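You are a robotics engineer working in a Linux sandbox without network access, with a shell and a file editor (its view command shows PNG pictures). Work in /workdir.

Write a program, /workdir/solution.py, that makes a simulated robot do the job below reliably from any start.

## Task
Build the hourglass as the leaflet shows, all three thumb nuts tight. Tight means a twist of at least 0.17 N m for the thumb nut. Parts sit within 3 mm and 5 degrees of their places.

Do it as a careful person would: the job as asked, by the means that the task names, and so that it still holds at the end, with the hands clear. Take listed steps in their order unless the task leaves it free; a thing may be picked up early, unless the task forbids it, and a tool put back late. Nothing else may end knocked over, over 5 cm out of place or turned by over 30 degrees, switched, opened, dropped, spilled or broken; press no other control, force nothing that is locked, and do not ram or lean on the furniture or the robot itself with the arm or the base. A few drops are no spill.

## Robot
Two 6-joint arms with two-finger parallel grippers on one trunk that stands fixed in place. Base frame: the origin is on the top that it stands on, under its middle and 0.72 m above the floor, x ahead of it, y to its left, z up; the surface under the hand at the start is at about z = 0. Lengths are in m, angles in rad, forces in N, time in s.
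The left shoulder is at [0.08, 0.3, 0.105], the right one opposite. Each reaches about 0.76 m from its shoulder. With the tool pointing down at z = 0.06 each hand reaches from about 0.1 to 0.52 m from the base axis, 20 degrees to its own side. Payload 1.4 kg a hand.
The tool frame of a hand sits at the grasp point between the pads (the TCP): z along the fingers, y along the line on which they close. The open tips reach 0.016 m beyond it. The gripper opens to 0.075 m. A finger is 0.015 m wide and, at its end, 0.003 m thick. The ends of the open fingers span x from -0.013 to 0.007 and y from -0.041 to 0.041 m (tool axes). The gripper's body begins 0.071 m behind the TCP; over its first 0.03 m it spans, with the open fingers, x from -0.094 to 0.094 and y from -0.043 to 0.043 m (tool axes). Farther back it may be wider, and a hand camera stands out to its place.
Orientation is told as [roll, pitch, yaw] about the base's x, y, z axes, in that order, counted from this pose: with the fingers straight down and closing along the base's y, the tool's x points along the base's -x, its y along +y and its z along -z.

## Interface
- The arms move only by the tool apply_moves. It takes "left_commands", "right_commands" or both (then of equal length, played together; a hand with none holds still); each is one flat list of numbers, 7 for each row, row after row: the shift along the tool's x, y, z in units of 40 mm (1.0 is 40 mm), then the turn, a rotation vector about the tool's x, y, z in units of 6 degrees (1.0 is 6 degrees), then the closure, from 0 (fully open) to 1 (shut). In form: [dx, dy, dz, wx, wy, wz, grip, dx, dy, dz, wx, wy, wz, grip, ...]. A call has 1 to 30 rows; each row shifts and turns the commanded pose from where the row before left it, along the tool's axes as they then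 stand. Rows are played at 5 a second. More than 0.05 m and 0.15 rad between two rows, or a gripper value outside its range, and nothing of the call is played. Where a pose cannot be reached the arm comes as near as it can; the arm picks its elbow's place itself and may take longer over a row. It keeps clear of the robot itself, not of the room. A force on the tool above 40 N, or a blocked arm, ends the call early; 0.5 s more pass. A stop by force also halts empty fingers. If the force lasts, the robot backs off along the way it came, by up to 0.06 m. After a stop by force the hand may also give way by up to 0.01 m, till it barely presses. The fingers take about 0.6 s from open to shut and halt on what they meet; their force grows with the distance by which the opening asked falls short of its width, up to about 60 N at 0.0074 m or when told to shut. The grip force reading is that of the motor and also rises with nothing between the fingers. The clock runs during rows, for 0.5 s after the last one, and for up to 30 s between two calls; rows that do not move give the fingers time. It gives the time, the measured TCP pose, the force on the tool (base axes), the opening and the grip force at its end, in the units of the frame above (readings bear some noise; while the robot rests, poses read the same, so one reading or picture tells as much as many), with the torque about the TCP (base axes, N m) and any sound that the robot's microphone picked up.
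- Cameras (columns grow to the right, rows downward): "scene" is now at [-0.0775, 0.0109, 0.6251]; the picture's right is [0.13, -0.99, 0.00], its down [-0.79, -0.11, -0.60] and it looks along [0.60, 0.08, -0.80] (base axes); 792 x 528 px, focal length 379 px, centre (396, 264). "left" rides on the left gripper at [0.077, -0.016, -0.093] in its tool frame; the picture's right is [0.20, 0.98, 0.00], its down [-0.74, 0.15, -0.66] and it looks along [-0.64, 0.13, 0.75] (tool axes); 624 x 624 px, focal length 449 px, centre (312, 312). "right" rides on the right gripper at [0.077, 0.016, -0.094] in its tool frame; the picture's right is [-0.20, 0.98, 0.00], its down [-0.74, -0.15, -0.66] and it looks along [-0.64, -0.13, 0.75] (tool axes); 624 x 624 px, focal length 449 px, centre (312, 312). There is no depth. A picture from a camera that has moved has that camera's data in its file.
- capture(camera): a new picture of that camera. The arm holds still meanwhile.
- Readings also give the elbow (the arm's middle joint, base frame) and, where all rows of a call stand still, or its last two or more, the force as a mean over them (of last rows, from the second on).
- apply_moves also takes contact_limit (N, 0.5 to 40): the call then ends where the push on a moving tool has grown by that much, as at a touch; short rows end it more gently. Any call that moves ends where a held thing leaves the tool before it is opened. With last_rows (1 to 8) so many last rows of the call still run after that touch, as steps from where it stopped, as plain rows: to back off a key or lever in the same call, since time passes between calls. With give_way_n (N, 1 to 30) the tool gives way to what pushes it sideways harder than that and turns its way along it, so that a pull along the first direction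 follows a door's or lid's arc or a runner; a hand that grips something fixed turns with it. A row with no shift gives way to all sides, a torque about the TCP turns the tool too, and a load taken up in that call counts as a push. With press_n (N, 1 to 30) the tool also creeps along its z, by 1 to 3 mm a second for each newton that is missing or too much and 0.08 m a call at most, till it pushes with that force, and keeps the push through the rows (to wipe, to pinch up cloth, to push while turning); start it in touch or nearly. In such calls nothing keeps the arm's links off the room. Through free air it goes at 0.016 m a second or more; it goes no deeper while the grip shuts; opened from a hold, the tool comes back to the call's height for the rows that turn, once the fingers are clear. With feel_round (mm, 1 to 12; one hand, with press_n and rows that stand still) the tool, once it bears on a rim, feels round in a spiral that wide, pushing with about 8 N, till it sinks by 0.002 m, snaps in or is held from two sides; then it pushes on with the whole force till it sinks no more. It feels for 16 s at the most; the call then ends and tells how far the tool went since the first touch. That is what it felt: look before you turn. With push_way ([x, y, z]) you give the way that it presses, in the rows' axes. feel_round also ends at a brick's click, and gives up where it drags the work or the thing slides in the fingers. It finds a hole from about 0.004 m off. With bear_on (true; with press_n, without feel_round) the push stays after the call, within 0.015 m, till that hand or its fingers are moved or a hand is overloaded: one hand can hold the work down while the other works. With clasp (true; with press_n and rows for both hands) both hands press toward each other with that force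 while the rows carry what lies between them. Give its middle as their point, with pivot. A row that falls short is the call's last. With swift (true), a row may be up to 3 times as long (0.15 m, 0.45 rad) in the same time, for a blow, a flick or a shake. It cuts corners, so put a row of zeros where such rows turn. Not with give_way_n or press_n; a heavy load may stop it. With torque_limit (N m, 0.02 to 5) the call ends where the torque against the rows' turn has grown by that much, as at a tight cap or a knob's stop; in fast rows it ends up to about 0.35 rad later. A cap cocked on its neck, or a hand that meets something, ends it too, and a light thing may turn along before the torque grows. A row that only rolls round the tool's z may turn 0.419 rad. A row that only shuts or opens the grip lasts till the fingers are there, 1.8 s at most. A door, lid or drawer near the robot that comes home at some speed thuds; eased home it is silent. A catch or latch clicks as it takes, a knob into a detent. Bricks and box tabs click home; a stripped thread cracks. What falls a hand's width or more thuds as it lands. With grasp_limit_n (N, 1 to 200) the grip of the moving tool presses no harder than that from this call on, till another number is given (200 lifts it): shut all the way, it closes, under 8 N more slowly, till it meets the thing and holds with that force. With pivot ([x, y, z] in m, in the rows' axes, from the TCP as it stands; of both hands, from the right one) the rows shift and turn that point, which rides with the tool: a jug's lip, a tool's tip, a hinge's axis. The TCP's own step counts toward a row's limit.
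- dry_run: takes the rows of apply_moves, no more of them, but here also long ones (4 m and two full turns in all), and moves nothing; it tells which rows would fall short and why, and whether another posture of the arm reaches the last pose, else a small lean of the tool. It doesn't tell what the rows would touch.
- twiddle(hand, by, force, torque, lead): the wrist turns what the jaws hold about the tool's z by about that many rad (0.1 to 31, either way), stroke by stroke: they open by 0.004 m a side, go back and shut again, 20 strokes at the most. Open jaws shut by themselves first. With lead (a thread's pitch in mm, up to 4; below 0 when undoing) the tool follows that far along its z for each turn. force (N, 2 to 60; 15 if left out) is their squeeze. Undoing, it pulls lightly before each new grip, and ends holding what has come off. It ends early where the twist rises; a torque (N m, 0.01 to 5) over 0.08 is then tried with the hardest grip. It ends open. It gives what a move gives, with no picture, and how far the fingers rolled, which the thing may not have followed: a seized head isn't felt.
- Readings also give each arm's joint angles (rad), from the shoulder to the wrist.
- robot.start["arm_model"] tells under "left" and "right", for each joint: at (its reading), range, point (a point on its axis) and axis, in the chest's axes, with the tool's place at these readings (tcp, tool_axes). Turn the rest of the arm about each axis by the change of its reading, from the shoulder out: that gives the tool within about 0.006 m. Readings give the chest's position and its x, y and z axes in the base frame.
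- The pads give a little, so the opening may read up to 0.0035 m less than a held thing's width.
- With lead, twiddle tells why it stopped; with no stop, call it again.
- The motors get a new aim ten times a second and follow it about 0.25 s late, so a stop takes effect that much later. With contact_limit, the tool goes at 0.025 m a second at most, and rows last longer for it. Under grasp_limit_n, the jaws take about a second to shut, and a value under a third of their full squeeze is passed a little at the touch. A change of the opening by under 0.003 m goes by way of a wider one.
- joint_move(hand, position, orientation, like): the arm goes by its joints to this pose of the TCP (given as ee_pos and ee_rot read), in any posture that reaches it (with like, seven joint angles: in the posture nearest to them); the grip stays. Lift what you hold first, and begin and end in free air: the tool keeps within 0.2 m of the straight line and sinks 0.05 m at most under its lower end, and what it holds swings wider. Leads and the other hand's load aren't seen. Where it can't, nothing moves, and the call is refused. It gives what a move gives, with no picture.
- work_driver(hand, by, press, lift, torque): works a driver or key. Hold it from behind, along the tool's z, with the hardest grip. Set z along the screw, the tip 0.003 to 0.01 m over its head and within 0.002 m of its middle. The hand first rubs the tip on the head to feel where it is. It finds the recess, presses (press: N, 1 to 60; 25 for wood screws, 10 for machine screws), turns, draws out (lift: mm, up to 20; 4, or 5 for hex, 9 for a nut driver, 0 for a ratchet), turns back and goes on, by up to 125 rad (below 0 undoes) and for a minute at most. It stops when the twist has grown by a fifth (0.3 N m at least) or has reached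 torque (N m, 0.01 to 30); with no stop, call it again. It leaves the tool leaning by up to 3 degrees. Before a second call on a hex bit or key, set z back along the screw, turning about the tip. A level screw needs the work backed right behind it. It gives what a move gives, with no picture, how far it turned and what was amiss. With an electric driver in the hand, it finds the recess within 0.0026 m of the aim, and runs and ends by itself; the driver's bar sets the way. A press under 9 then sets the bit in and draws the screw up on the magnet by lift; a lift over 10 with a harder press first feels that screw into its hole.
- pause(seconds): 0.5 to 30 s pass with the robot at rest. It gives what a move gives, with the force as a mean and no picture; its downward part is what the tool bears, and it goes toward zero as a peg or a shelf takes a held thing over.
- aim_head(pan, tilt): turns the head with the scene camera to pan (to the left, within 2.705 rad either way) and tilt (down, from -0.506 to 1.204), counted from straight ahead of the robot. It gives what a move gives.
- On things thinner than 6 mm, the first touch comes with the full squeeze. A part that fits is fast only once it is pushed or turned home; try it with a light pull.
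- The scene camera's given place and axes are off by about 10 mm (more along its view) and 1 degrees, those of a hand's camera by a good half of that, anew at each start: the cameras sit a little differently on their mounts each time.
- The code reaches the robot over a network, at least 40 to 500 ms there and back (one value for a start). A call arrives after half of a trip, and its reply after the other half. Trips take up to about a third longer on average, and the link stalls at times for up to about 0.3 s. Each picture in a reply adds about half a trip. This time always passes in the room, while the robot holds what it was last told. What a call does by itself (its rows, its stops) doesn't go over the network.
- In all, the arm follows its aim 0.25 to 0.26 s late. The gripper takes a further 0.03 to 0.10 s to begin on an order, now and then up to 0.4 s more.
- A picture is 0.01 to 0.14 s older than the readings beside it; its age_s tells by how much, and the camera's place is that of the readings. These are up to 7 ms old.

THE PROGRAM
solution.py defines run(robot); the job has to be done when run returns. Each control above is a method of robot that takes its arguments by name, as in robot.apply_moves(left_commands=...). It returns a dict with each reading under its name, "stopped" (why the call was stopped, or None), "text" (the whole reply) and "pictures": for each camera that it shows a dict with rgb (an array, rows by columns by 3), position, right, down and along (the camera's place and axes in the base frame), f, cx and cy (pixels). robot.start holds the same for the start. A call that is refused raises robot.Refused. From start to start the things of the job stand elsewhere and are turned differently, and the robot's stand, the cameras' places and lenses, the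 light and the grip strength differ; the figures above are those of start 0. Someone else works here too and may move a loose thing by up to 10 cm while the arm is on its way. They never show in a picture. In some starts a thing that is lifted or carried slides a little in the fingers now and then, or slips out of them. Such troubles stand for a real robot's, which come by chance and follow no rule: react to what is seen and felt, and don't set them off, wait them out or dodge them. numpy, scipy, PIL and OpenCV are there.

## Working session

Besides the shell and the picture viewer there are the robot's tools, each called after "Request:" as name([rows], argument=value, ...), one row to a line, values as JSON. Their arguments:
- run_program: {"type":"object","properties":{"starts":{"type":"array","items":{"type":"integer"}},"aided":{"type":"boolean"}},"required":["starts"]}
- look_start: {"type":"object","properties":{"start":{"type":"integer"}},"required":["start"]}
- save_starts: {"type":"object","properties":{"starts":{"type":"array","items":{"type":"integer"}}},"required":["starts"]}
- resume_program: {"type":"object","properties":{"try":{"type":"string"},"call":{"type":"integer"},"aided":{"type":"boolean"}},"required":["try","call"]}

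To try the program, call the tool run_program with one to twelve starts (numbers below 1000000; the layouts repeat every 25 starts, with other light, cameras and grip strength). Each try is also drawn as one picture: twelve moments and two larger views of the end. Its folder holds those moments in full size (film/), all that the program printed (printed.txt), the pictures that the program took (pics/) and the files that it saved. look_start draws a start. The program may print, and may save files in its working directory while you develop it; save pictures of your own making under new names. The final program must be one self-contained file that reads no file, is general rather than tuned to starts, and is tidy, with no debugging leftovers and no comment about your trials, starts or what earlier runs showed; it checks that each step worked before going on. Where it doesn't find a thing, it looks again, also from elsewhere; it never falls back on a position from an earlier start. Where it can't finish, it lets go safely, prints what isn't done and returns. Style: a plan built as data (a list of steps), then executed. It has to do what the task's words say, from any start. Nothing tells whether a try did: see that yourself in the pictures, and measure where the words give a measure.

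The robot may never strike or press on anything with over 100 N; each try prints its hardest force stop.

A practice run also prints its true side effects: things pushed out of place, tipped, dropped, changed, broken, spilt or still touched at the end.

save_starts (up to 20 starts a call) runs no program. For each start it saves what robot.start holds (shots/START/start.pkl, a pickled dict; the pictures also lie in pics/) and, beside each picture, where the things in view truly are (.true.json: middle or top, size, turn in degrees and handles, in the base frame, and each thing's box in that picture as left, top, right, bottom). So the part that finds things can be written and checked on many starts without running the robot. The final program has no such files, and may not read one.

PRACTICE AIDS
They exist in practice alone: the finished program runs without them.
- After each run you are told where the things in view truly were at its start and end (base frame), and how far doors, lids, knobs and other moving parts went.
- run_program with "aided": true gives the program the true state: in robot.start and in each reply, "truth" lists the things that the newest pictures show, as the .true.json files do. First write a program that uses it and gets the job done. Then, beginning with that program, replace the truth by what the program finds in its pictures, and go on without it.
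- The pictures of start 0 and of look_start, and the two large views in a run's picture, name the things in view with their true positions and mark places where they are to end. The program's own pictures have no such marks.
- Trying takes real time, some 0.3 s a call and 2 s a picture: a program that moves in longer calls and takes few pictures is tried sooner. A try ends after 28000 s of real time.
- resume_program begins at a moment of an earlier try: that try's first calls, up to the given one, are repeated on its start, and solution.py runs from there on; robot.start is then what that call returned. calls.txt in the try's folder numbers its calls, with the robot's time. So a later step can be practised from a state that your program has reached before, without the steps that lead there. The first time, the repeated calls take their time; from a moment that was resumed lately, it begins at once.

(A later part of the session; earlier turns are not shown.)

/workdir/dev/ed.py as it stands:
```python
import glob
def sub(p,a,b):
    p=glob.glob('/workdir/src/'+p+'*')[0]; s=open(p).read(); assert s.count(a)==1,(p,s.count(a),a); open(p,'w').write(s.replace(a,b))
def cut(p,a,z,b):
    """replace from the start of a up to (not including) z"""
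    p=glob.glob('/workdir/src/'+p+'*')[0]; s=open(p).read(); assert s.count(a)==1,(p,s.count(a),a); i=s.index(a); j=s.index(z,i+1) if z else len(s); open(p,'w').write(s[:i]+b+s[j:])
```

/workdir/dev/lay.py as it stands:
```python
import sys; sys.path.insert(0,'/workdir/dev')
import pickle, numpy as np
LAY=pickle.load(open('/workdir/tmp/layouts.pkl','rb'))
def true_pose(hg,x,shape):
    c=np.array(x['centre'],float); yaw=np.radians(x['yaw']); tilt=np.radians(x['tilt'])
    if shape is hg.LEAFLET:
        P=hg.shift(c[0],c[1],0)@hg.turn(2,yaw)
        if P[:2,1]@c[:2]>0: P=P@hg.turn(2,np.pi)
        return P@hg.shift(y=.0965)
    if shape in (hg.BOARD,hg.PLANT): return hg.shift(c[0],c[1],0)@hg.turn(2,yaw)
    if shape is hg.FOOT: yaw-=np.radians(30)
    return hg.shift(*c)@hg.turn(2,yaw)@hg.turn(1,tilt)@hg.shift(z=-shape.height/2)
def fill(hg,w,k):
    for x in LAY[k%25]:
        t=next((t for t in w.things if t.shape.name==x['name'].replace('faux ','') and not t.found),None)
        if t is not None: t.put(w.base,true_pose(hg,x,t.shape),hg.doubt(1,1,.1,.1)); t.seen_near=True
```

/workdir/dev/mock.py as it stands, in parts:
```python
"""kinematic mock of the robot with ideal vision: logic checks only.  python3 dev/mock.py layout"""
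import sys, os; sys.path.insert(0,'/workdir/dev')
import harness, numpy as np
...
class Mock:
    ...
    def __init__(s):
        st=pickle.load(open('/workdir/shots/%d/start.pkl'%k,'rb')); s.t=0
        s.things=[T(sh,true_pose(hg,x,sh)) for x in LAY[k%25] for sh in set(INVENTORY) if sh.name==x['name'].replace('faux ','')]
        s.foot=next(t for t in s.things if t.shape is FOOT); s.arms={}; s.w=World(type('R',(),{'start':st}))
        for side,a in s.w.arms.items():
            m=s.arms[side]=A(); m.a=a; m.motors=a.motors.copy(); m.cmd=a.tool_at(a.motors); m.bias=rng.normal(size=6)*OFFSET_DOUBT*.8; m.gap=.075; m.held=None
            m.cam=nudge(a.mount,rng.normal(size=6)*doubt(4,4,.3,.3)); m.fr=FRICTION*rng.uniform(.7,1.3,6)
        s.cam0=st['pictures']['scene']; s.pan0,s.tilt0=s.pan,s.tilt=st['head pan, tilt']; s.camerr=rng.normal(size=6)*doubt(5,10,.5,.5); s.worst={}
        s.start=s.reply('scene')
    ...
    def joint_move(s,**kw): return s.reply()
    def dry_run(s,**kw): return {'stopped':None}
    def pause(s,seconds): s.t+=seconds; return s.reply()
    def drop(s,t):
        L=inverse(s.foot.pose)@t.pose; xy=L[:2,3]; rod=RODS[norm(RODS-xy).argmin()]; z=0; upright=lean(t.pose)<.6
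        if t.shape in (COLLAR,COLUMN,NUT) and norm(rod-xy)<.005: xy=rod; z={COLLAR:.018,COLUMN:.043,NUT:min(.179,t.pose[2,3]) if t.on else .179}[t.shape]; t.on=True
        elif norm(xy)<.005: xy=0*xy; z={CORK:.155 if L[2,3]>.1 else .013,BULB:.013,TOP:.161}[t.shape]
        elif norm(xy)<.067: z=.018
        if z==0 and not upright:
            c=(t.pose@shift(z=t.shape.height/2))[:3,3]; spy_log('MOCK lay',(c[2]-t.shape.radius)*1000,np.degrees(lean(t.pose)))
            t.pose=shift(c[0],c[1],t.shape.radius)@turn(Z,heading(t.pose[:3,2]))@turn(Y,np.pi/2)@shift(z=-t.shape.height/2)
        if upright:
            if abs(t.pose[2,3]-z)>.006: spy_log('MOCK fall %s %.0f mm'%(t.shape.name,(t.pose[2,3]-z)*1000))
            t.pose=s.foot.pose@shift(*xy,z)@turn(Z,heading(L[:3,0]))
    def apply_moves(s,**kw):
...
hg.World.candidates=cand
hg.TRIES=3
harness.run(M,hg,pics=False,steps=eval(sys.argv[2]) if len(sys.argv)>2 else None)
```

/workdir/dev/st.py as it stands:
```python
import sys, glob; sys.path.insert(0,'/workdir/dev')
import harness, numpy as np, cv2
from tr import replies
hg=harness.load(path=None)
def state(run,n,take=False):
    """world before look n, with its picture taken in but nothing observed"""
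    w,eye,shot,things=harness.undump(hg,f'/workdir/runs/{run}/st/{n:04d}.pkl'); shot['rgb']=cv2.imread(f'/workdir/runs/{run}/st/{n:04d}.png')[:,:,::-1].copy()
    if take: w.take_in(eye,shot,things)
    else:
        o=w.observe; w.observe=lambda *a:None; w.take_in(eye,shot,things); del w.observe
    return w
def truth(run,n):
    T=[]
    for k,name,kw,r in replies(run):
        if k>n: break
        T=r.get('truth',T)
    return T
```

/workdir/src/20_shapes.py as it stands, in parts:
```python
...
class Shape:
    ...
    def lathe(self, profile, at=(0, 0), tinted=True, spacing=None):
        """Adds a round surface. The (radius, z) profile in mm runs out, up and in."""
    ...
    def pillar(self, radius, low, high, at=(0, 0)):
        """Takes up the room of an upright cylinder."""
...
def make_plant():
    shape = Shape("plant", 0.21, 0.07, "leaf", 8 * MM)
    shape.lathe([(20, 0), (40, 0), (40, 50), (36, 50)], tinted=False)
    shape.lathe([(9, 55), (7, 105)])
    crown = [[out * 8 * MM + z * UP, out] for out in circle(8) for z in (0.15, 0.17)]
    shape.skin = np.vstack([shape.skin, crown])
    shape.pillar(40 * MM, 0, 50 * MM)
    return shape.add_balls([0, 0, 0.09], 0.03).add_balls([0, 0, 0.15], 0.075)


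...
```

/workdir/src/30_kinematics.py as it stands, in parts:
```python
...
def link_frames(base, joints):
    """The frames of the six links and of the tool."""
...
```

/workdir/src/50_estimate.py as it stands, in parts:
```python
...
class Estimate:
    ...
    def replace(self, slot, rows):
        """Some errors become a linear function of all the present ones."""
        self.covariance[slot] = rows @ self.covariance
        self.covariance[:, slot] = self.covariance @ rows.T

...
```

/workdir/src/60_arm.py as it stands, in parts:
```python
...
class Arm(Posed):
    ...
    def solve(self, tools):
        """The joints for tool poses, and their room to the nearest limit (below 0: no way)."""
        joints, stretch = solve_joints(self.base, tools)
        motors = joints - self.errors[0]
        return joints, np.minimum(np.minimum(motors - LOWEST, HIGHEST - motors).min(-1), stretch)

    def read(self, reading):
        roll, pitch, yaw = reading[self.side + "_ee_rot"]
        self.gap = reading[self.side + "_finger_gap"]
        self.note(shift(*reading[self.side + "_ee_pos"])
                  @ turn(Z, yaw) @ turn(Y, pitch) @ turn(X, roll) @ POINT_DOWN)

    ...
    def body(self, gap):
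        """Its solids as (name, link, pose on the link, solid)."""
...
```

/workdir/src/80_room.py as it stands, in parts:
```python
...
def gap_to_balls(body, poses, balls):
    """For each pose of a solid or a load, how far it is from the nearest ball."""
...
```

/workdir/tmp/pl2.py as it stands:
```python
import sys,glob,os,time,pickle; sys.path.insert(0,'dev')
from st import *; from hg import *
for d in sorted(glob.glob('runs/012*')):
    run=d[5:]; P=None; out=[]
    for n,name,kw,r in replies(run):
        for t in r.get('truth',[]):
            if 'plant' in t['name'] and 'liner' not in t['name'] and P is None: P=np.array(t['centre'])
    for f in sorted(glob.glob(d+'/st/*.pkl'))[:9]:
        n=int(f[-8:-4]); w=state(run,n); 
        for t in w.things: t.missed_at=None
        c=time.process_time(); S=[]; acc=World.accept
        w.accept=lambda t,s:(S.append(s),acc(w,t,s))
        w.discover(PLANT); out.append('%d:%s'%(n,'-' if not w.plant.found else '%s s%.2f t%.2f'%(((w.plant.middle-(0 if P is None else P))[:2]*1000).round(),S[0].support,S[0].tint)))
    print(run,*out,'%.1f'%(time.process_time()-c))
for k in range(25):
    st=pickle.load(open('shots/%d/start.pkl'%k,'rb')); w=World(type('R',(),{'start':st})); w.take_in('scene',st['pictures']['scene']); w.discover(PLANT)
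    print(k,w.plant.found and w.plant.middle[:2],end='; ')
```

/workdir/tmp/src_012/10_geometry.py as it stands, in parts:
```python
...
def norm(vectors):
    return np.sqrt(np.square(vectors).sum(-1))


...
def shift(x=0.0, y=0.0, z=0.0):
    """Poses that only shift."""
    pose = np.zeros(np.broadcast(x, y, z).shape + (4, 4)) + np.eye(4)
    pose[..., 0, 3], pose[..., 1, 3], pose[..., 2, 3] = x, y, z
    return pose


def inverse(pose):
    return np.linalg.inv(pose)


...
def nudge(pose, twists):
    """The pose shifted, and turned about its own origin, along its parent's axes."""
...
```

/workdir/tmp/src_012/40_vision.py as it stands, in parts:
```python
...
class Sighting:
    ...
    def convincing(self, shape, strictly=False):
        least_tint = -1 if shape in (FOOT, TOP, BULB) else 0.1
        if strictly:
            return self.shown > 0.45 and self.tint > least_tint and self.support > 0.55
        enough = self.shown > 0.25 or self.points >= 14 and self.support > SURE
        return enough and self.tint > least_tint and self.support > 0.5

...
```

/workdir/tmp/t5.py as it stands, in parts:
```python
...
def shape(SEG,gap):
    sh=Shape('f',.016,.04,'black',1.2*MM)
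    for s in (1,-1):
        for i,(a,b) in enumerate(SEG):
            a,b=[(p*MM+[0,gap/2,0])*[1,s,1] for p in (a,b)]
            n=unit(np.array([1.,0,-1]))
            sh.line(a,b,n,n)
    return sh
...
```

```bash
cd /workdir; cat > tmp/e2.py <<'E'
import sys; sys.path.insert(0,'/workdir/dev')
from ed import *
sub('20','''    shape.lathe([(20, 0), (40, 0), (40, 50), (36, 50)], tinted=False)
    shape.lathe([(9, 55), (7, 105)])''','''    shape.lathe([(20, 0), (45, 0), (45, 50), (41, 50)], tinted=False).lathe([(9, 55), (7, 105)])''')
sub('20','shape.pillar(40 * MM, 0, 50 * MM)','shape.pillar(45 * MM, 0, 50 * MM)')
sub('40','''        if strictly:
            return self.shown > 0.45 and self.tint > least_tint and self.support > 0.55
        enough = self.shown > 0.25 or self.points >= 14 and self.support > SURE
        return enough and self.tint > least_tint and self.support > 0.5''','''        support = self.support + 0.2 * self.tint * (shape is PLANT)
        if strictly:
            return self.shown > 0.45 and self.tint > least_tint and support > 0.55
        enough = self.shown > 0.25 or self.points >= 14 and support > SURE
        return enough and self.tint > least_tint and support > 0.5''')
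s=open('/workdir/dev/mock.py').read()
s=s.replace("BULB:.013,","BULB:.014,").replace("hg.TRIES=3","hg.TRIES=4")
s=s.replace("""    def dry_run(s,**kw): return {'stopped':None}
""","""    def dry_run(s,**kw):
        for side,m in s.arms.items():
            cmd=m.cmd
            for i,row in enumerate(np.reshape(kw.get(side+'_commands',[]),(-1,7))):
                cmd=cmd@nudge(np.eye(4),np.r_[row[:3]*.04,row[3:6]*6*DEG]); F=link_frames(m.a.base,m.a.solve(cmd)[0][None])
                if norm(cmd[:3,3]-m.a.base)>.33: continue
                for name,link,local,solid in m.a.body(m.gap):
                    if link==TOOL:
                        P=F[:,link]@local
                        g=min(gap_to_balls(solid,shift(*-m.a.base)@P,np.array([[0,0,.034,.046],[0,.076,.021,.044],[0,-.076,.021,.044]]))[0],gap_to_balls(solid,inverse(F[:,0])@P,np.array([[.015,0,.1,.048]]))[0])+{'camera':.008,'palm':.018}.get(name,0)
                        if g<.002: return {'stopped':None,side+' hand would fall short':'row %d'%(i+1)}
        return {'stopped':None}
""")
s=s.replace("""        s.foot=next(""","""        for sh in (BOARD,):
            pass
        s.foot=next(""")
open('/workdir/dev/mock.py','w').write(s)
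E
python3 tmp/e2.py; python3 tmp/pl2.py | cut -c1-250; cat > dev/mocks.sh <<'E'
#!/bin/bash
cd /workdir; printf "%s\n" "$@" | xargs -P2 -I{} sh -c 'python3 dev/mock.py {} > tmp/mock_{}.txt 2>&1; echo {} $(cat tmp/mock_{}.txt | cut -c1-150) touch $(grep -c "MOCK touch" tmp/mock/{}/trace.txt)'
E
chmod +x dev/mocks.sh; dev/mocks.sh 1 2 20 7
```

```text
012_start1 0:[-14. -11.] s0.58 t0.82 6:[ 7. -1.] s0.64 t0.80 8:- 14:- 16:[ 7. -3.] s0.68 t0.83 18:[ 7. -2.] s0.63 t0.84 21:- 24:[ 1. -2.] s0.62 t0.72 27:- 0.0
012_start10 0:- 6:- 8:- 14:- 16:[ 5. -7.] s0.71 t0.74 18:[ 7. -6.] s0.74 t0.75 21:- 24:[-32. -37.] s0.51 t0.69 29:- 0.0
012_start11 0:- 6:- 8:- 14:- 16:[ 3. -5.] s0.69 t0.74 18:[-16. -15.] s0.67 t0.76 21:- 24:[-96. -95.] s0.52 t0.54 27:- 0.2
012_start13 0:[24. -7.] s0.65 t0.81 6:[14. -7.] s0.68 t0.75 8:- 14:- 16:[ 9. -9.] s0.66 t0.82 18:[  8. -10.] s0.69 t0.77 21:- 24:[ -5. -18.] s0.66 t0.71 29:- 0.0
012_start19 0:[-1. -6.] s0.71 t0.67 6:[ 5. -2.] s0.65 t0.76 8:- 14:- 16:[ 5. -1.] s0.70 t0.70 18:[ 2. -4.] s0.72 t0.70 21:- 24:[ -4. -12.] s0.62 t0.57 29:- 0.0
012_start23 0:- 6:- 8:- 14:- 16:[780. 529.] s0.74 t0.76 18:[778. 528.] s0.73 t0.83 21:- 24:- 29:- 0.0
012_start4 0:- 6:- 8:- 14:- 16:[ 1. -7.] s0.74 t0.74 18:[ 2. -6.] s0.70 t0.82 21:[12. 10.] s0.55 t0.69 24:[-7. -0.] s0.70 t0.74 27:- 0.0
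012_start5 0:- 6:- 8:- 14:- 16:[4. 0.] s0.67 t0.80 18:[5. 1.] s0.67 t0.86 21:- 24:- 27:- 0.8
0 False; 1 [0.69  0.516]; 2 False; 3 False; 4 False; 5 False; 6 False; 7 False; 8 False; 9 [0.744 0.514]; 10 False; 11 False; 12 False; 13 [0.728 0.52 ]; 14 False; 15 [0.75  0.544]; 16 False; 17 [0.77  0.514]; 18 False; 19 [0.703 0.521]; 20 False; 21
1 Stopped: a marble top is nowhere to be seen. Not done: put the marble top on; screw a thumb nut onto rod 1; screw a thumb nut onto rod 2; screw a thum step 11 calls 598 t 877 cpu 106 retries 3 touch 0
2 The hourglass is built. step 17 calls 1224 t 2024 cpu 202 retries 1 touch 0
20 Stopped: a marble top is nowhere to be seen. Not done: put the marble top on; screw a thumb nut onto rod 1; screw a thumb nut onto rod 2; screw a thum step 11 calls 604 t 892 cpu 138 retries 3 touch 0
7 Stopped: no glass bulb can be taken as it lies. Not done: stand the bulb in the ring; put the other cork ring on the bulb; put a collar on rod 1; put step 3 calls 131 t 198 cpu 51 retries 3 touch 0
```

```bash
cd /workdir; grep -n "top" tmp/mock/1/trace.txt | cut -c1-170 | head -20; grep -B8 PRINT tmp/mock/2/trace.txt | cut -c1-170 | head -24; python3 - <<'E'
import sys; sys.path.insert(0,'/workdir/dev')
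from lay import LAY
import collections
for k in range(25):
    c=collections.Counter(x['name'].replace('faux ','') for x in LAY[k]); want={'marble foot':1,'marble top':1,'glass bulb':1,'cork ring':2,'brass collar':3,'walnut column':3,'thumb nut':3,'plant':1,'leaflet':1,'parts board':1}
    print(k,{n:v-c[n] for n,v in want.items() if c[n]!=v},end=' ')
E
```

```text
6:   0    0.0   discover top cpu 0.0 [ 187. -101.    6.](-8,-9,0)
11:   4    7.8   sweep_head [foot,top,leaflet,plant,column,board] [0.7,-0.7]
12:   6    9.2    look scene cpu 0.0 foot(-1,-7,-0) top(-3,-4,-0) leaf
15:   8   10.6    look scene cpu 0.1 foot(0,0,-0) top(-0,-0,-0) leaf colu(-0,0,1) colu(1,1,-1) colu(-1,-0,0)
18:  12   16.2   sweep_head [foot,top,leaflet,plant,column,board] [-0.55,0.1,0.7]
19:  14   17.6    look scene cpu 0.1 foot(0,0,-0) top(-0,0,0) leaf bulb(-1,-1,1) colu(0,0,0) colu(1,0,-0) colu(1,0,-1)
23:  16   19.0    look scene cpu 0.1 foot(0,0,-0) top(-0,0,0) leaf bulb(-1,-1,1) colu(0,0,0) coll(0,0,-1) nut(0,-0,-0) colu(1,0,-1) coll(0,0,-0) nut(0,0,-0) colu(1,1,-1) 
24:  18   20.4    look scene cpu 0.1 foot(-0,-0,-0) top(-0,-0,0) leaf bulb(-1,-1,1) colu(0,0,0) coll(0,0,-1) nut(0,-0,0) colu(1,0,-1) coll(0,0,-1) nut(0,0,-0) colu(1,0,-1
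33:  29   39.4    look left cpu 0.1 foot(-0,0,-0) top(0,1,-0) leaf nut(-0,0,-0) colu(-0,0,0) coll(0,0,-1)
36:  32   42.9    look left cpu 0.1 foot(-0,0,-0) top(-0,0,-0) leaf coll(-0,-0,-1) colu(0,0,-0) coll(-0,0,-0) nut(-0,0,-0) colu(-0,0,0) coll(0,-0,-0)
39:  35   49.0    look left cpu 0.1 foot(0,0,-0) top(-0,0,-0) leaf coll(0,0,-0) colu(0,0,-0) nut(0,0,-0) colu(0,0,-0) coll(0,-0,-0) nut(-0,0,-0)
126: 115  168.6   look scene cpu 0.2 foot(-0,0,-0) top(0,0,-0) leaf bulb(0,0,-0) colu(-0,0,0) coll(-0,0,-0) colu(-0,0,-0) nut(-0,0,-0) colu(-0,0,-0) coll(0,0,-0) nut(-0,0
384: 338  458.6   look scene cpu 0.2 foot(0,0,-0) top(-0,0,-0) leaf bulb(0,0,-0) colu(0,0,0) coll(0,0,-0) colu(0,-0,-0) coll(0,0,-0) nut(0,0,-0) colu(0,0,-0) coll(0,0,-0)
401: 353  477.1 === step 11 put the marble top on
402: 353  477.1 pick_up top
403: 353  477.1  choose_pick World [top] top -> <0.7 left [195. -92.   6.] tilt 27> calls 0 cpu 0.4
404: 353  477.1  take left top Grip <0.4 >
407: 357  482.5   look left cpu 0.0 top(-0,0,-0)
410: 360  485.0   look left cpu 0.0 top(-0,0,-0)
413: 362  487.3   look left cpu 0.0 top(-0,0,-0)
  88  127.6   look left cpu 0.0
  88  127.6   forget bulb -> None calls 0 cpu 0.0
  89  129.1   withdraw  -> None calls 1 cpu 0.1
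  89  129.1   search bulb [0.745 0.259 0.076]
  89  129.1    view left [0.7  0.25 0.01] 0.33
  91  134.4     travel [-0.046  0.641  0.852  1.101  0.114 -1.212] None -> None calls 2 cpu 0.5
  92  134.8     look left cpu 0.0 boar colu(0,-1,-0) colu(0,-0,-0) colu(0,-1,-0)
  92  134.8    discover bulb cpu 0.0 [745. 259.  76.](0,-1,-0)
  92  134.8 PRINT   the glass bulb was not where it had been seen; trying again
--
1217 2013.7   STOPPED apply_moves torque
1218 2013.7   restart  -> None calls 1 cpu 0.0
1218 2013.7  glide arr(26, 4, 4) 0.004 -> EXC calls 3 cpu 0.4
1218 2013.7  stroke 0.173 0.3513 True [0. 0. 0. 0. 0. 0.] [0 0 0] [0 0 0] 0.023
1219 2014.8  open_to 0.04 -> None calls 1 cpu 0.0
1221 2016.7  withdraw  -> None calls 2 cpu 0.2
1221 2016.7  locate nut nut
1222 2017.1   look left cpu 0.3 top(0,0,-0) boar bulb(0,0,-0) colu(0,0,-0) nut(0,0,-0) nut(0,0,-0) colu(0,0,-0) nut(0,0,-0)
1222 2017.1 PRINT The hourglass is built.
0 {'walnut column': 1} 1 {'plant': 1, 'parts board': 1} 2 {'plant': 1} 3 {'cork ring': 1} 4 {'plant': 1} 5 {'plant': 1} 6 {'cork ring': 1} 7 {'leaflet': 1} 8 {} 9 {'plant': 1, 'parts board': 1} 10 {'plant': 1} 11 {'plant': 1} 12 {'plant': 1} 13 {'plant': 1, 'parts board': 1} 14 {'plant': 1} 15 {'plant': 1} 16 {'plant': 1} 17 {'plant': 1, 'parts board': 1} 18 {'plant': 1} 19 {'plant': 1, 'parts board': 1} 20 {'plant': 1} 21 {'plant': 1} 22 {'parts board': 1} 23 {'plant': 1} 24 {'plant': 1} 
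```

```bash
cd /workdir; wc -l src/*; ls dev; cat solution.py; cat src/00_head.py src/10_geometry.py src/20_shapes.py
```

```text
    37 src/00_head.py
   142 src/10_geometry.py
   249 src/20_shapes.py
    71 src/30_kinematics.py
   258 src/40_vision.py
   184 src/50_estimate.py
   129 src/60_arm.py
   307 src/70_world.py
   134 src/80_room.py
   211 src/82_motion.py
   290 src/85_grasp.py
   175 src/90_scout.py
   484 src/92_skills.py
    57 src/95_plan.py
  2728 total
__pycache__
bias.py
build.py
ck.py
dip.py
dips.py
draw.py
ed.py
ef.py
harness.py
kin.py
lagv.py
lay.py
mock.py
mocks.sh
mont.py
mv.py
prof.py
st.py
sv.py
tr.py
xp.py
zoom.py
import sys, os
sys.path.insert(0, '/workdir/dev')
import harness
def run(robot):
    k = int(os.getcwd().split('start')[-1])
    hg = harness.load(); hg.TRIES = 3
    steps = range(4) if k in (11, 23, 4) else None
    harness.run(robot, hg, steps=steps)
"""Builds the hourglass of the leaflet with a two-armed robot.

The program keeps one estimate (a Kalman filter) of the errors of the arms and
cameras and of the pose of every part. Each picture refines it by fitting the
outlines of the parts' models to the edges in the picture. Grasps and paths are
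chosen against that estimate, and each step is checked by sight before the next
one begins. PLAN, at the end of the file, lists the steps.

Poses are 4x4 matrices. A twist is a shift and a rotation vector, six numbers.
"""
import contextlib
import itertools
import re
from dataclasses import dataclass

import cv2
import numpy as np
from scipy.spatial import ConvexHull

cv2.setNumThreads(1)

MM = 0.001
DEG = np.pi / 180
X, Y, Z = range(3)
UP = np.array([0.0, 0.0, 1.0])


class Trouble(Exception):
    """A step did not go as meant; it may be tried again."""


class Stopped(Trouble):
    """The robot ended a move early."""


class Barred(Trouble):
    """The robot can't take a posture that was planned."""
# ---------------------------------------------------------------- geometry

def norm(vectors):
    return np.sqrt(np.square(vectors).sum(-1))


def unit(vectors):
    return vectors / (norm(vectors)[..., None] + 1e-12)


def dot(a, b):
    return (a * b).sum(-1)


def cross(a, b):
    return a[..., [1, 2, 0]] * b[..., [2, 0, 1]] - a[..., [2, 0, 1]] * b[..., [1, 2, 0]]


def wrap(angle, period=2 * np.pi):
    return (angle + period / 2) % period - period / 2


def turn(axis, angle):
    """Poses that turn about one coordinate axis."""
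    angle = np.asarray(angle, float)
    pose = np.zeros(angle.shape + (4, 4)) + np.eye(4)
    i, j = (axis + 1) % 3, (axis + 2) % 3
    pose[..., i, i] = pose[..., j, j] = np.cos(angle)
    pose[..., j, i] = np.sin(angle)
    pose[..., i, j] = -np.sin(angle)
    return pose


def shift(x=0.0, y=0.0, z=0.0):
    """Poses that only shift."""
    pose = np.zeros(np.broadcast(x, y, z).shape + (4, 4)) + np.eye(4)
    pose[..., 0, 3], pose[..., 1, 3], pose[..., 2, 3] = x, y, z
    return pose


def inverse(pose):
    return np.linalg.inv(pose)


def carry(pose, points):
    """The points of a frame in the frame's parent."""
    return points @ np.swapaxes(pose[..., :3, :3], -1, -2) + pose[..., None, :3, 3]


def skew(vectors):
    return cross(np.eye(3), np.asarray(vectors)[..., None, :])


def rotation(vectors):
    angle = norm(vectors)[..., None, None]
    k = skew(unit(vectors))
    return np.eye(3) + np.sin(angle) * k + (1 - np.cos(angle)) * k @ k


def rotation_vector(matrix):
    axis = np.array([matrix[2, 1] - matrix[1, 2], matrix[0, 2] - matrix[2, 0],
                     matrix[1, 0] - matrix[0, 1]]) / 2
    return unit(axis) * np.arctan2(norm(axis), (np.trace(matrix) - 1) / 2)


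def nudge(pose, twists):
    """The pose shifted, and turned about its own origin, along its parent's axes."""
    twists = np.asarray(twists, float)
    moved = np.tile(pose, twists.shape[:-1] + (1, 1))
    moved[..., :3, :3] = rotation(twists[..., 3:]) @ pose[:3, :3]
    moved[..., :3, 3] += twists[..., :3]
    return moved


def twist_to(goal, pose):
    """The twist that nudges the pose onto the goal."""
    return np.r_[goal[:3, 3] - pose[:3, 3], rotation_vector(goal[:3, :3] @ pose[:3, :3].T)]


def twist_about(point):
    """Maps a twist about the base's origin to the same motion about the point."""
    matrix = np.eye(6)
    matrix[:3, 3:] = -skew(point)
    return matrix


def twist_axes(pose):
    """Maps a twist in the pose's axes to its parent's axes."""
    return np.kron(np.eye(2), pose[:3, :3])


def lean(pose):
    """The angle between the pose's z axis and the vertical."""
    return np.arccos(np.clip(pose[..., 2, 2], -1, 1))


def heading(vector):
    return np.arctan2(vector[..., 1], vector[..., 0])


def circle(count):
    angles = np.arange(count) * 2 * np.pi / count
    return np.c_[np.cos(angles), np.sin(angles), np.zeros(count)]


COMPASS = unit(np.array([way for way in itertools.product((-1, 0, 1), repeat=3) if any(way)]))


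class Solid:
    """The convex hull of some points."""

    def __init__(self, corners):
        self.corners = np.array(corners, float)
        planes = np.unique(ConvexHull(self.corners).equations.round(7), axis=0)
        self.normals, self.offsets = planes[:, :3], planes[:, 3]
        self.sides = np.vstack([self.normals, COMPASS])
        self.extents = (self.corners @ self.sides.T).max(0)
        self.centre = (self.corners.max(0) + self.corners.min(0)) / 2
        self.radius = norm(self.corners - self.centre).max()

    @classmethod
    def box(cls, xs, ys, zs):
        return cls(list(itertools.product(xs, ys, zs)))

    @classmethod
    def prism(cls, rings, at=(0, 0), sides=8):
        """Encloses a round body given by (radius, height) rings."""
        rim = circle(sides) / np.cos(np.pi / sides)
        return cls(np.vstack([rim * radius + [*at, z] for radius, z in rings]))

    def distance(self, points):
        """A lower bound of the distance to the points; negative inside."""
        return (points @ self.sides.T - self.extents).max(-1)

    def crosses(self, eye, points, margin):
        """Which of the lines from the eye to the points pass through it."""
        height = self.normals @ eye + self.offsets - margin
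        slope = (points - eye) @ self.normals.T
        where = -height / np.where(abs(slope) < 1e-9, 1e-9, slope)
        enter = np.where(slope <= -1e-9, where, 0).max(1)
        leave = np.where(slope > -1e-9, where, 1).min(1)
        return np.maximum(enter, 0) < np.minimum(leave, 1)
# ------------------------------------------------------------------ shapes
# A part's frame lies in the middle of its underside, with z along its axis.

FOOT_HEIGHT = 18 * MM
RECESS_FLOOR, BULB_LEVEL = 13 * MM, 14 * MM
ROD_TOP = 184 * MM
RODS = 51 * MM * circle(3)[:, :2]
COLUMN_LEVEL, TOP_LEVEL, NUT_LEVEL = 43 * MM, 161 * MM, 173 * MM
NUT_START = 179 * MM   # where a nut rests before its thread takes
UPPER_RING_LEVEL = 155 * MM
BOARD_HEIGHT = 8 * MM

# Colours against the table's, as (warmth, greenness, lightness): mean, spread.
TINTS = {
    "brass": ((0.95, 0.21, -0.5), (0.40, 0.08, 0.7)),
    "cork": ((0.58, 0.03, -0.25), (0.15, 0.05, 0.5)),
    "walnut": ((0.62, -0.04, -1.1), (0.22, 0.06, 0.45)),
    "black": ((0.12, 0.0, -1.7), (0.22, 0.08, 0.55)),
    "marble": ((0.01, 0.0, 0.3), (0.08, 0.04, 0.25)),
    "wood": ((0.42, 0.02, -0.05), (0.13, 0.04, 0.45)),
    "paper": ((0.16, 0.01, 0.15), (0.08, 0.04, 0.35)),
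    "leaf": ((0.25, 0.45, -0.7), (0.35, 0.2, 0.7)),
    "sand": ((0.0, 0.0, -0.55), (0.12, 0.04, 0.3)),
}


class Shape:
    """What a kind of thing looks like and how much room it takes."""

    def __init__(self, name, height, radius, tint, spacing, mass=0.0):
        self.name, self.height, self.radius = name, height, radius
        self.tint, self.spacing, self.mass = tint, spacing, mass
        self.edges = np.zeros((0, 4, 3))  # point, tangent, normals of the two faces
        self.crisp = np.zeros(0, bool)    # which edges show against the shape itself
        self.glass = None                 # the (radius, z) profile of a body of glass
        self.flanks = np.zeros((0, 6))    # axis x, y, radius, z, normal's radial and z part
        self.skin = np.zeros((0, 2, 3))   # point and normal where it shows its tint
        self.balls = np.zeros((0, 4))     # centre and radius
        self.solids = []

    def lathe(self, profile, at=(0, 0), tinted=True, spacing=None):
        """Adds a round surface. The (radius, z) profile in mm runs out, up and in."""
        spacing = spacing or self.spacing
        profile = np.array(profile, float) * MM
        steps = np.diff(profile, axis=0)
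        normals = unit(steps[:, ::-1] * [1, -1])
        for start, step, normal in zip(profile, steps, normals):
            count = max(1, round(norm(step) / spacing))
            rings = start + step * (np.arange(count)[:, None] + 0.5) / count
            if normal[0] > 0.05:
                flanks = [[*at, *ring, *normal] for ring in rings]
                self.flanks = np.vstack([self.flanks, flanks])
            if tinted and normal[0] > -0.5:
                for radius, z in rings[count // 4::2]:
                    out = circle(8)
                    skin = np.stack([out * radius + [*at, z], out * normal[0] + UP * normal[1]], 1)
                    self.skin = np.vstack([self.skin, skin])
        for (radius, z), before, after in zip(profile[1:], normals, normals[1:]):
            bend = before[0] * after[1] - before[1] * after[0]
            if bend > 0.1:
                if min(before[0], after[0]) < -0.5:
                    before = after = max(before, after, key=lambda normal: normal[0])
                self.rim(radius, z, before, after, at, spacing, bend > 0.8)
        return self

    def add_edges(self, edges, crisp=True):
        self.edges = np.vstack([self.edges, edges])
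        self.crisp = np.r_[self.crisp, np.full(len(edges), crisp)]
        return self

    def rim(self, radius, z, before, after, at, spacing, crisp=True):
        out = circle(max(10, round(2 * np.pi * radius / spacing)))
        faces = [out * normal[0] + UP * normal[1] for normal in (before, after)]
        return self.add_edges(np.stack([out * radius + [*at, z], cross(UP, out), *faces], 1), crisp)

    def line(self, start, end, face, other_face):
        count = max(1, round(norm(end - start) / self.spacing))
        edges = [[start + (end - start) * (i + 0.5) / count, unit(end - start), face, other_face]
                 for i in range(count)]
        return self.add_edges(edges)

    def sheet(self, corner, across, along):
        """Adds a flat rectangle whose front is the side of across x along."""
        front = unit(cross(across, along))
        corners = corner + np.array([0 * across, across, across + along, along])
        for start, end in zip(corners, np.roll(corners, -1, 0)):
            self.line(start, end, front, -unit(cross(front, end - start)))
        spots = itertools.product(np.linspace(0.06, 0.94, 5), repeat=2)
        self.skin = np.array([[corner + a * across + b * along, front] for a, b in spots])
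        self.solids.append(Solid(np.vstack([corners, corners - 2 * MM * front])))
        return self

    def add_balls(self, centres, radius):
        centres = np.reshape(centres, (-1, 3))
        self.balls = np.vstack([self.balls, np.c_[centres, np.full(len(centres), radius)]])
        return self

    def pillar(self, radius, low, high, at=(0, 0)):
        """Takes up the room of an upright cylinder."""
        self.solids.append(Solid.prism([(radius, low), (radius, high)], at,
                                       16 if radius > 0.03 else 8))
        size = min(radius, (high - low) / 2)
        if size > 0.7 * radius:
            count = int((high - low) / max(radius, 5 * MM)) + 1
            heights = np.linspace(low + 0.7 * size, high - 0.7 * size, count)
            return self.add_balls([[*at, z] for z in heights], radius)
        for ring in np.arange(radius - size, 0.01, -3 * size):
            self.add_balls(circle(int(4.5 * ring / size)) * ring + [*at, low + size], size)
        return self

    def outline(self, eye):
        """Points of the outline seen from the eye, with the normals that lie across it.

        The third result marks the points that border on the background.
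        """
        points, tangents, faces = self.edges[:, 0], self.edges[:, 1], self.edges[:, 2:]
        rays = unit(eye - points)
        facing = dot(faces, rays[:, None])
        across = unit(cross(rays, tangents))
        across *= np.where(dot(across, faces.sum(1)) < 0, -1, 1)[:, None]
        border = facing.min(1) < 0
        shown = np.where(self.crisp, facing.max(1) > 0.12, border & (facing.max(1) > 0))

        axis, (radius, z, outward, upward) = self.flanks[:, :2], self.flanks[:, 2:].T
        away = eye[:2] - axis
        cosine = (radius - upward / outward * (eye[2] - z)) / (norm(away) + 1e-9)
        grazed = np.tile(abs(cosine) < 0.97, 2)
        half = np.arccos(np.clip(cosine, -1, 1))
        angles = (heading(away) + np.array([half, -half])).reshape(2, -1, 1)
        out = np.concatenate([np.cos(angles), np.sin(angles), 0 * angles], -1)
        limbs = (out * radius[:, None] + np.c_[axis, z]).reshape(-1, 3)
        normals = (out * outward[:, None] + UP * upward[:, None]).reshape(-1, 3)
        points = np.vstack([points[shown], limbs[grazed]])
        kept = slice(None) if self.glass is None else ~self.against_glass(eye, points)
        return (points[kept], np.vstack([across[shown], normals[grazed]])[kept],
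                np.r_[border[shown], np.ones(grazed.sum(), bool)][kept])

    def against_glass(self, eye, points):
        """Which points have the glass body in front of or behind them."""
        spots = points + np.linspace(-0.12, 0.12, 41)[:, None, None] * unit(eye - points)
        radii = np.interp(spots[..., 2], *self.glass.T[::-1], left=0, right=0)
        return (norm(spots[..., :2]) < radii - 0.5 * MM).any(0)

    def patches(self, eye):
        """Points that show the tint to the eye."""
        points, normals = self.skin[:, 0], self.skin[:, 1]
        points = points[dot(normals, unit(eye - points)) > 0.45]
        return points[::1 + len(points) // 30]


def tube(name, radius, bore, height, tint, spacing, mass):
    shape = Shape(name, height * MM, radius * MM, tint, spacing * MM, mass)
    shape.lathe([(bore, 1), (bore, 0), (radius, 0), (radius, height), (bore, height),
                 (bore, height - 1)])
    return shape.pillar(radius * MM, 0, height * MM)


def make_foot():
    shape = Shape("marble foot", ROD_TOP, 67 * MM, "brass", 7 * MM, 0.9)
    shape.lathe([(67, 0), (67, 18), (21, 18), (21, 13)], tinted=False)
    shape.pillar(67 * MM, 0, FOOT_HEIGHT)
    for rod in RODS:
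        shape.lathe([(2.5, 20), (2.5, 184), (0, 184)], rod)
        shape.pillar(2.5 * MM, FOOT_HEIGHT, ROD_TOP, rod)
    return shape


def make_top():
    shape = Shape("marble top", 12 * MM, 67 * MM, "brass", 6 * MM, 0.45)
    shape.lathe([(60, 0), (67, 0), (67, 12), (15.5, 12), (15.5, 10)], tinted=False)
    for rod in RODS:
        shape.lathe([(5.7, 12), (3.5, 12)], rod)
        shape.rim(5.7 * MM, 12 * MM, (0, 1), (0, 1), rod, 3 * MM)
    return shape.pillar(67 * MM, 0, 12 * MM)


def make_cork():
    shape = Shape("cork ring", 12 * MM, 20 * MM, "cork", 4 * MM, 0.003)
    shape.lathe([(13, 0), (19.1, 0), (20.1, 1), (20.1, 11), (19.1, 12), (13, 12)])
    shape.crisp |= abs(shape.edges[:, 0, 2] - 6 * MM) > 5.5 * MM
    for z, up in ((1, -1), (11, 1)):
        shape.rim(13 * MM, z * MM, (0, up), (0, up), (0, 0), shape.spacing)
    return shape.pillar(20 * MM, 0, 12 * MM)


def make_bulb():
    half = [(0, 0), (10.5, 0), (12, 1.2), (12, 11.1), (23.4, 14.1), (27.7, 21.3), (28.2, 34.3),
            (23.7, 47), (9.4, 65.3), (3.2, 72.2)]
    profile = half + [(radius, 152 - z) for radius, z in half[::-1]]
    shape = Shape("glass bulb", 152 * MM, 27.5 * MM, "sand", 4 * MM, 0.15).lathe(profile)
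    shape.glass = np.array(profile) * MM
    shape.skin = shape.skin[abs(shape.skin[:, 0, 2] - 28 * MM) < 14 * MM]
    for flip, base in ((1, 0), (-1, shape.height)):
        shape.solids.append(Solid.prism([(r * MM, base + flip * z * MM) for r, z in half[4:]]))
        for radius, z in ((12, 7), (27.5, 33), (20, 47), (10, 63)):
            shape.add_balls([0, 0, base + flip * z * MM], radius * MM)
    return shape


def make_nut():
    shape = Shape("thumb nut", 18 * MM, 12.2 * MM, "black", 2.5 * MM, 0.01)
    shape.lathe([(4, 0), (12.2, 0), (12.2, 11.5), (10.5, 14), (7.5, 16.3), (4, 17.6), (0, 18)])
    return shape.pillar(12.2 * MM, 0, 18 * MM)


def make_leaflet():
    """It faces along its y axis; its frame lies under the middle of its lower edge."""
    across, along = np.array([-0.42, 0, 0]), np.array([0, -0.153, 0.263])
    shape = Shape("leaflet", 0.265, 0.21, "paper", 20 * MM).sheet(-across / 2, across, along)
    behind = -10 * MM * unit(cross(across, along))
    spots = itertools.product(np.linspace(-0.48, 0.48, 21), np.linspace(0.03, 0.97, 14))
    return shape.add_balls([a * across + b * along + behind for a, b in spots], 12 * MM)


def make_board():
    shape = Shape("parts board", BOARD_HEIGHT, 0.11, "wood", 10 * MM)
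    shape.sheet(np.array([-0.09, -0.07, BOARD_HEIGHT]), np.array([0.18, 0, 0]),
                np.array([0, 0.14, 0]))
    spots = itertools.product(np.linspace(-0.085, 0.085, 13), np.linspace(-0.065, 0.065, 10), [0])
    return shape.add_balls(list(spots), 2 * MM)


def make_plant():
    shape = Shape("plant", 0.21, 0.07, "leaf", 8 * MM)
    shape.lathe([(20, 0), (45, 0), (45, 50), (41, 50)], tinted=False).lathe([(9, 55), (7, 105)])
    crown = [[out * 8 * MM + z * UP, out] for out in circle(8) for z in (0.15, 0.17)]
    shape.skin = np.vstack([shape.skin, crown])
    shape.pillar(45 * MM, 0, 50 * MM)
    return shape.add_balls([0, 0, 0.09], 0.03).add_balls([0, 0, 0.15], 0.075)


def make_fingertips():
    """The edges that a hand's camera sees of its own open fingers, in the tool's frame."""
    shape = Shape("fingertips", 16 * MM, 40 * MM, "black", 1.2 * MM)
    front = unit(np.array([1.0, 0, -1]))
    for side in (1, -1):
        for ends in (((4.5, 37.5, 14.55), (-4.5, 37.5, 14.25)),
                     ((-10.7, 37.5, 8), (-19.9, 37.5, -3)), ((6.6, 40.2, 13), (6.6, 43.3, -4))):
            shape.line(*np.array(ends) * [MM, side * MM, MM], front, front)
    return shape


FOOT, TOP, CORK, BULB, NUT = make_foot(), make_top(), make_cork(), make_bulb(), make_nut()
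COLLAR = tube("brass collar", 9.8, 3.3, 25, "brass", 2.5, 0.06)
COLUMN = tube("walnut column", 8, 3.3, 118, "walnut", 4, 0.015)
LEAFLET, BOARD, PLANT = make_leaflet(), make_board(), make_plant()
OPEN_FINGERS = make_fingertips()
DISC = Shape("marble disc", 15 * MM, 67 * MM, "marble", 9 * MM).lathe(
    [(67, 14), (67, 15), (19, 15), (19, 14)])
```

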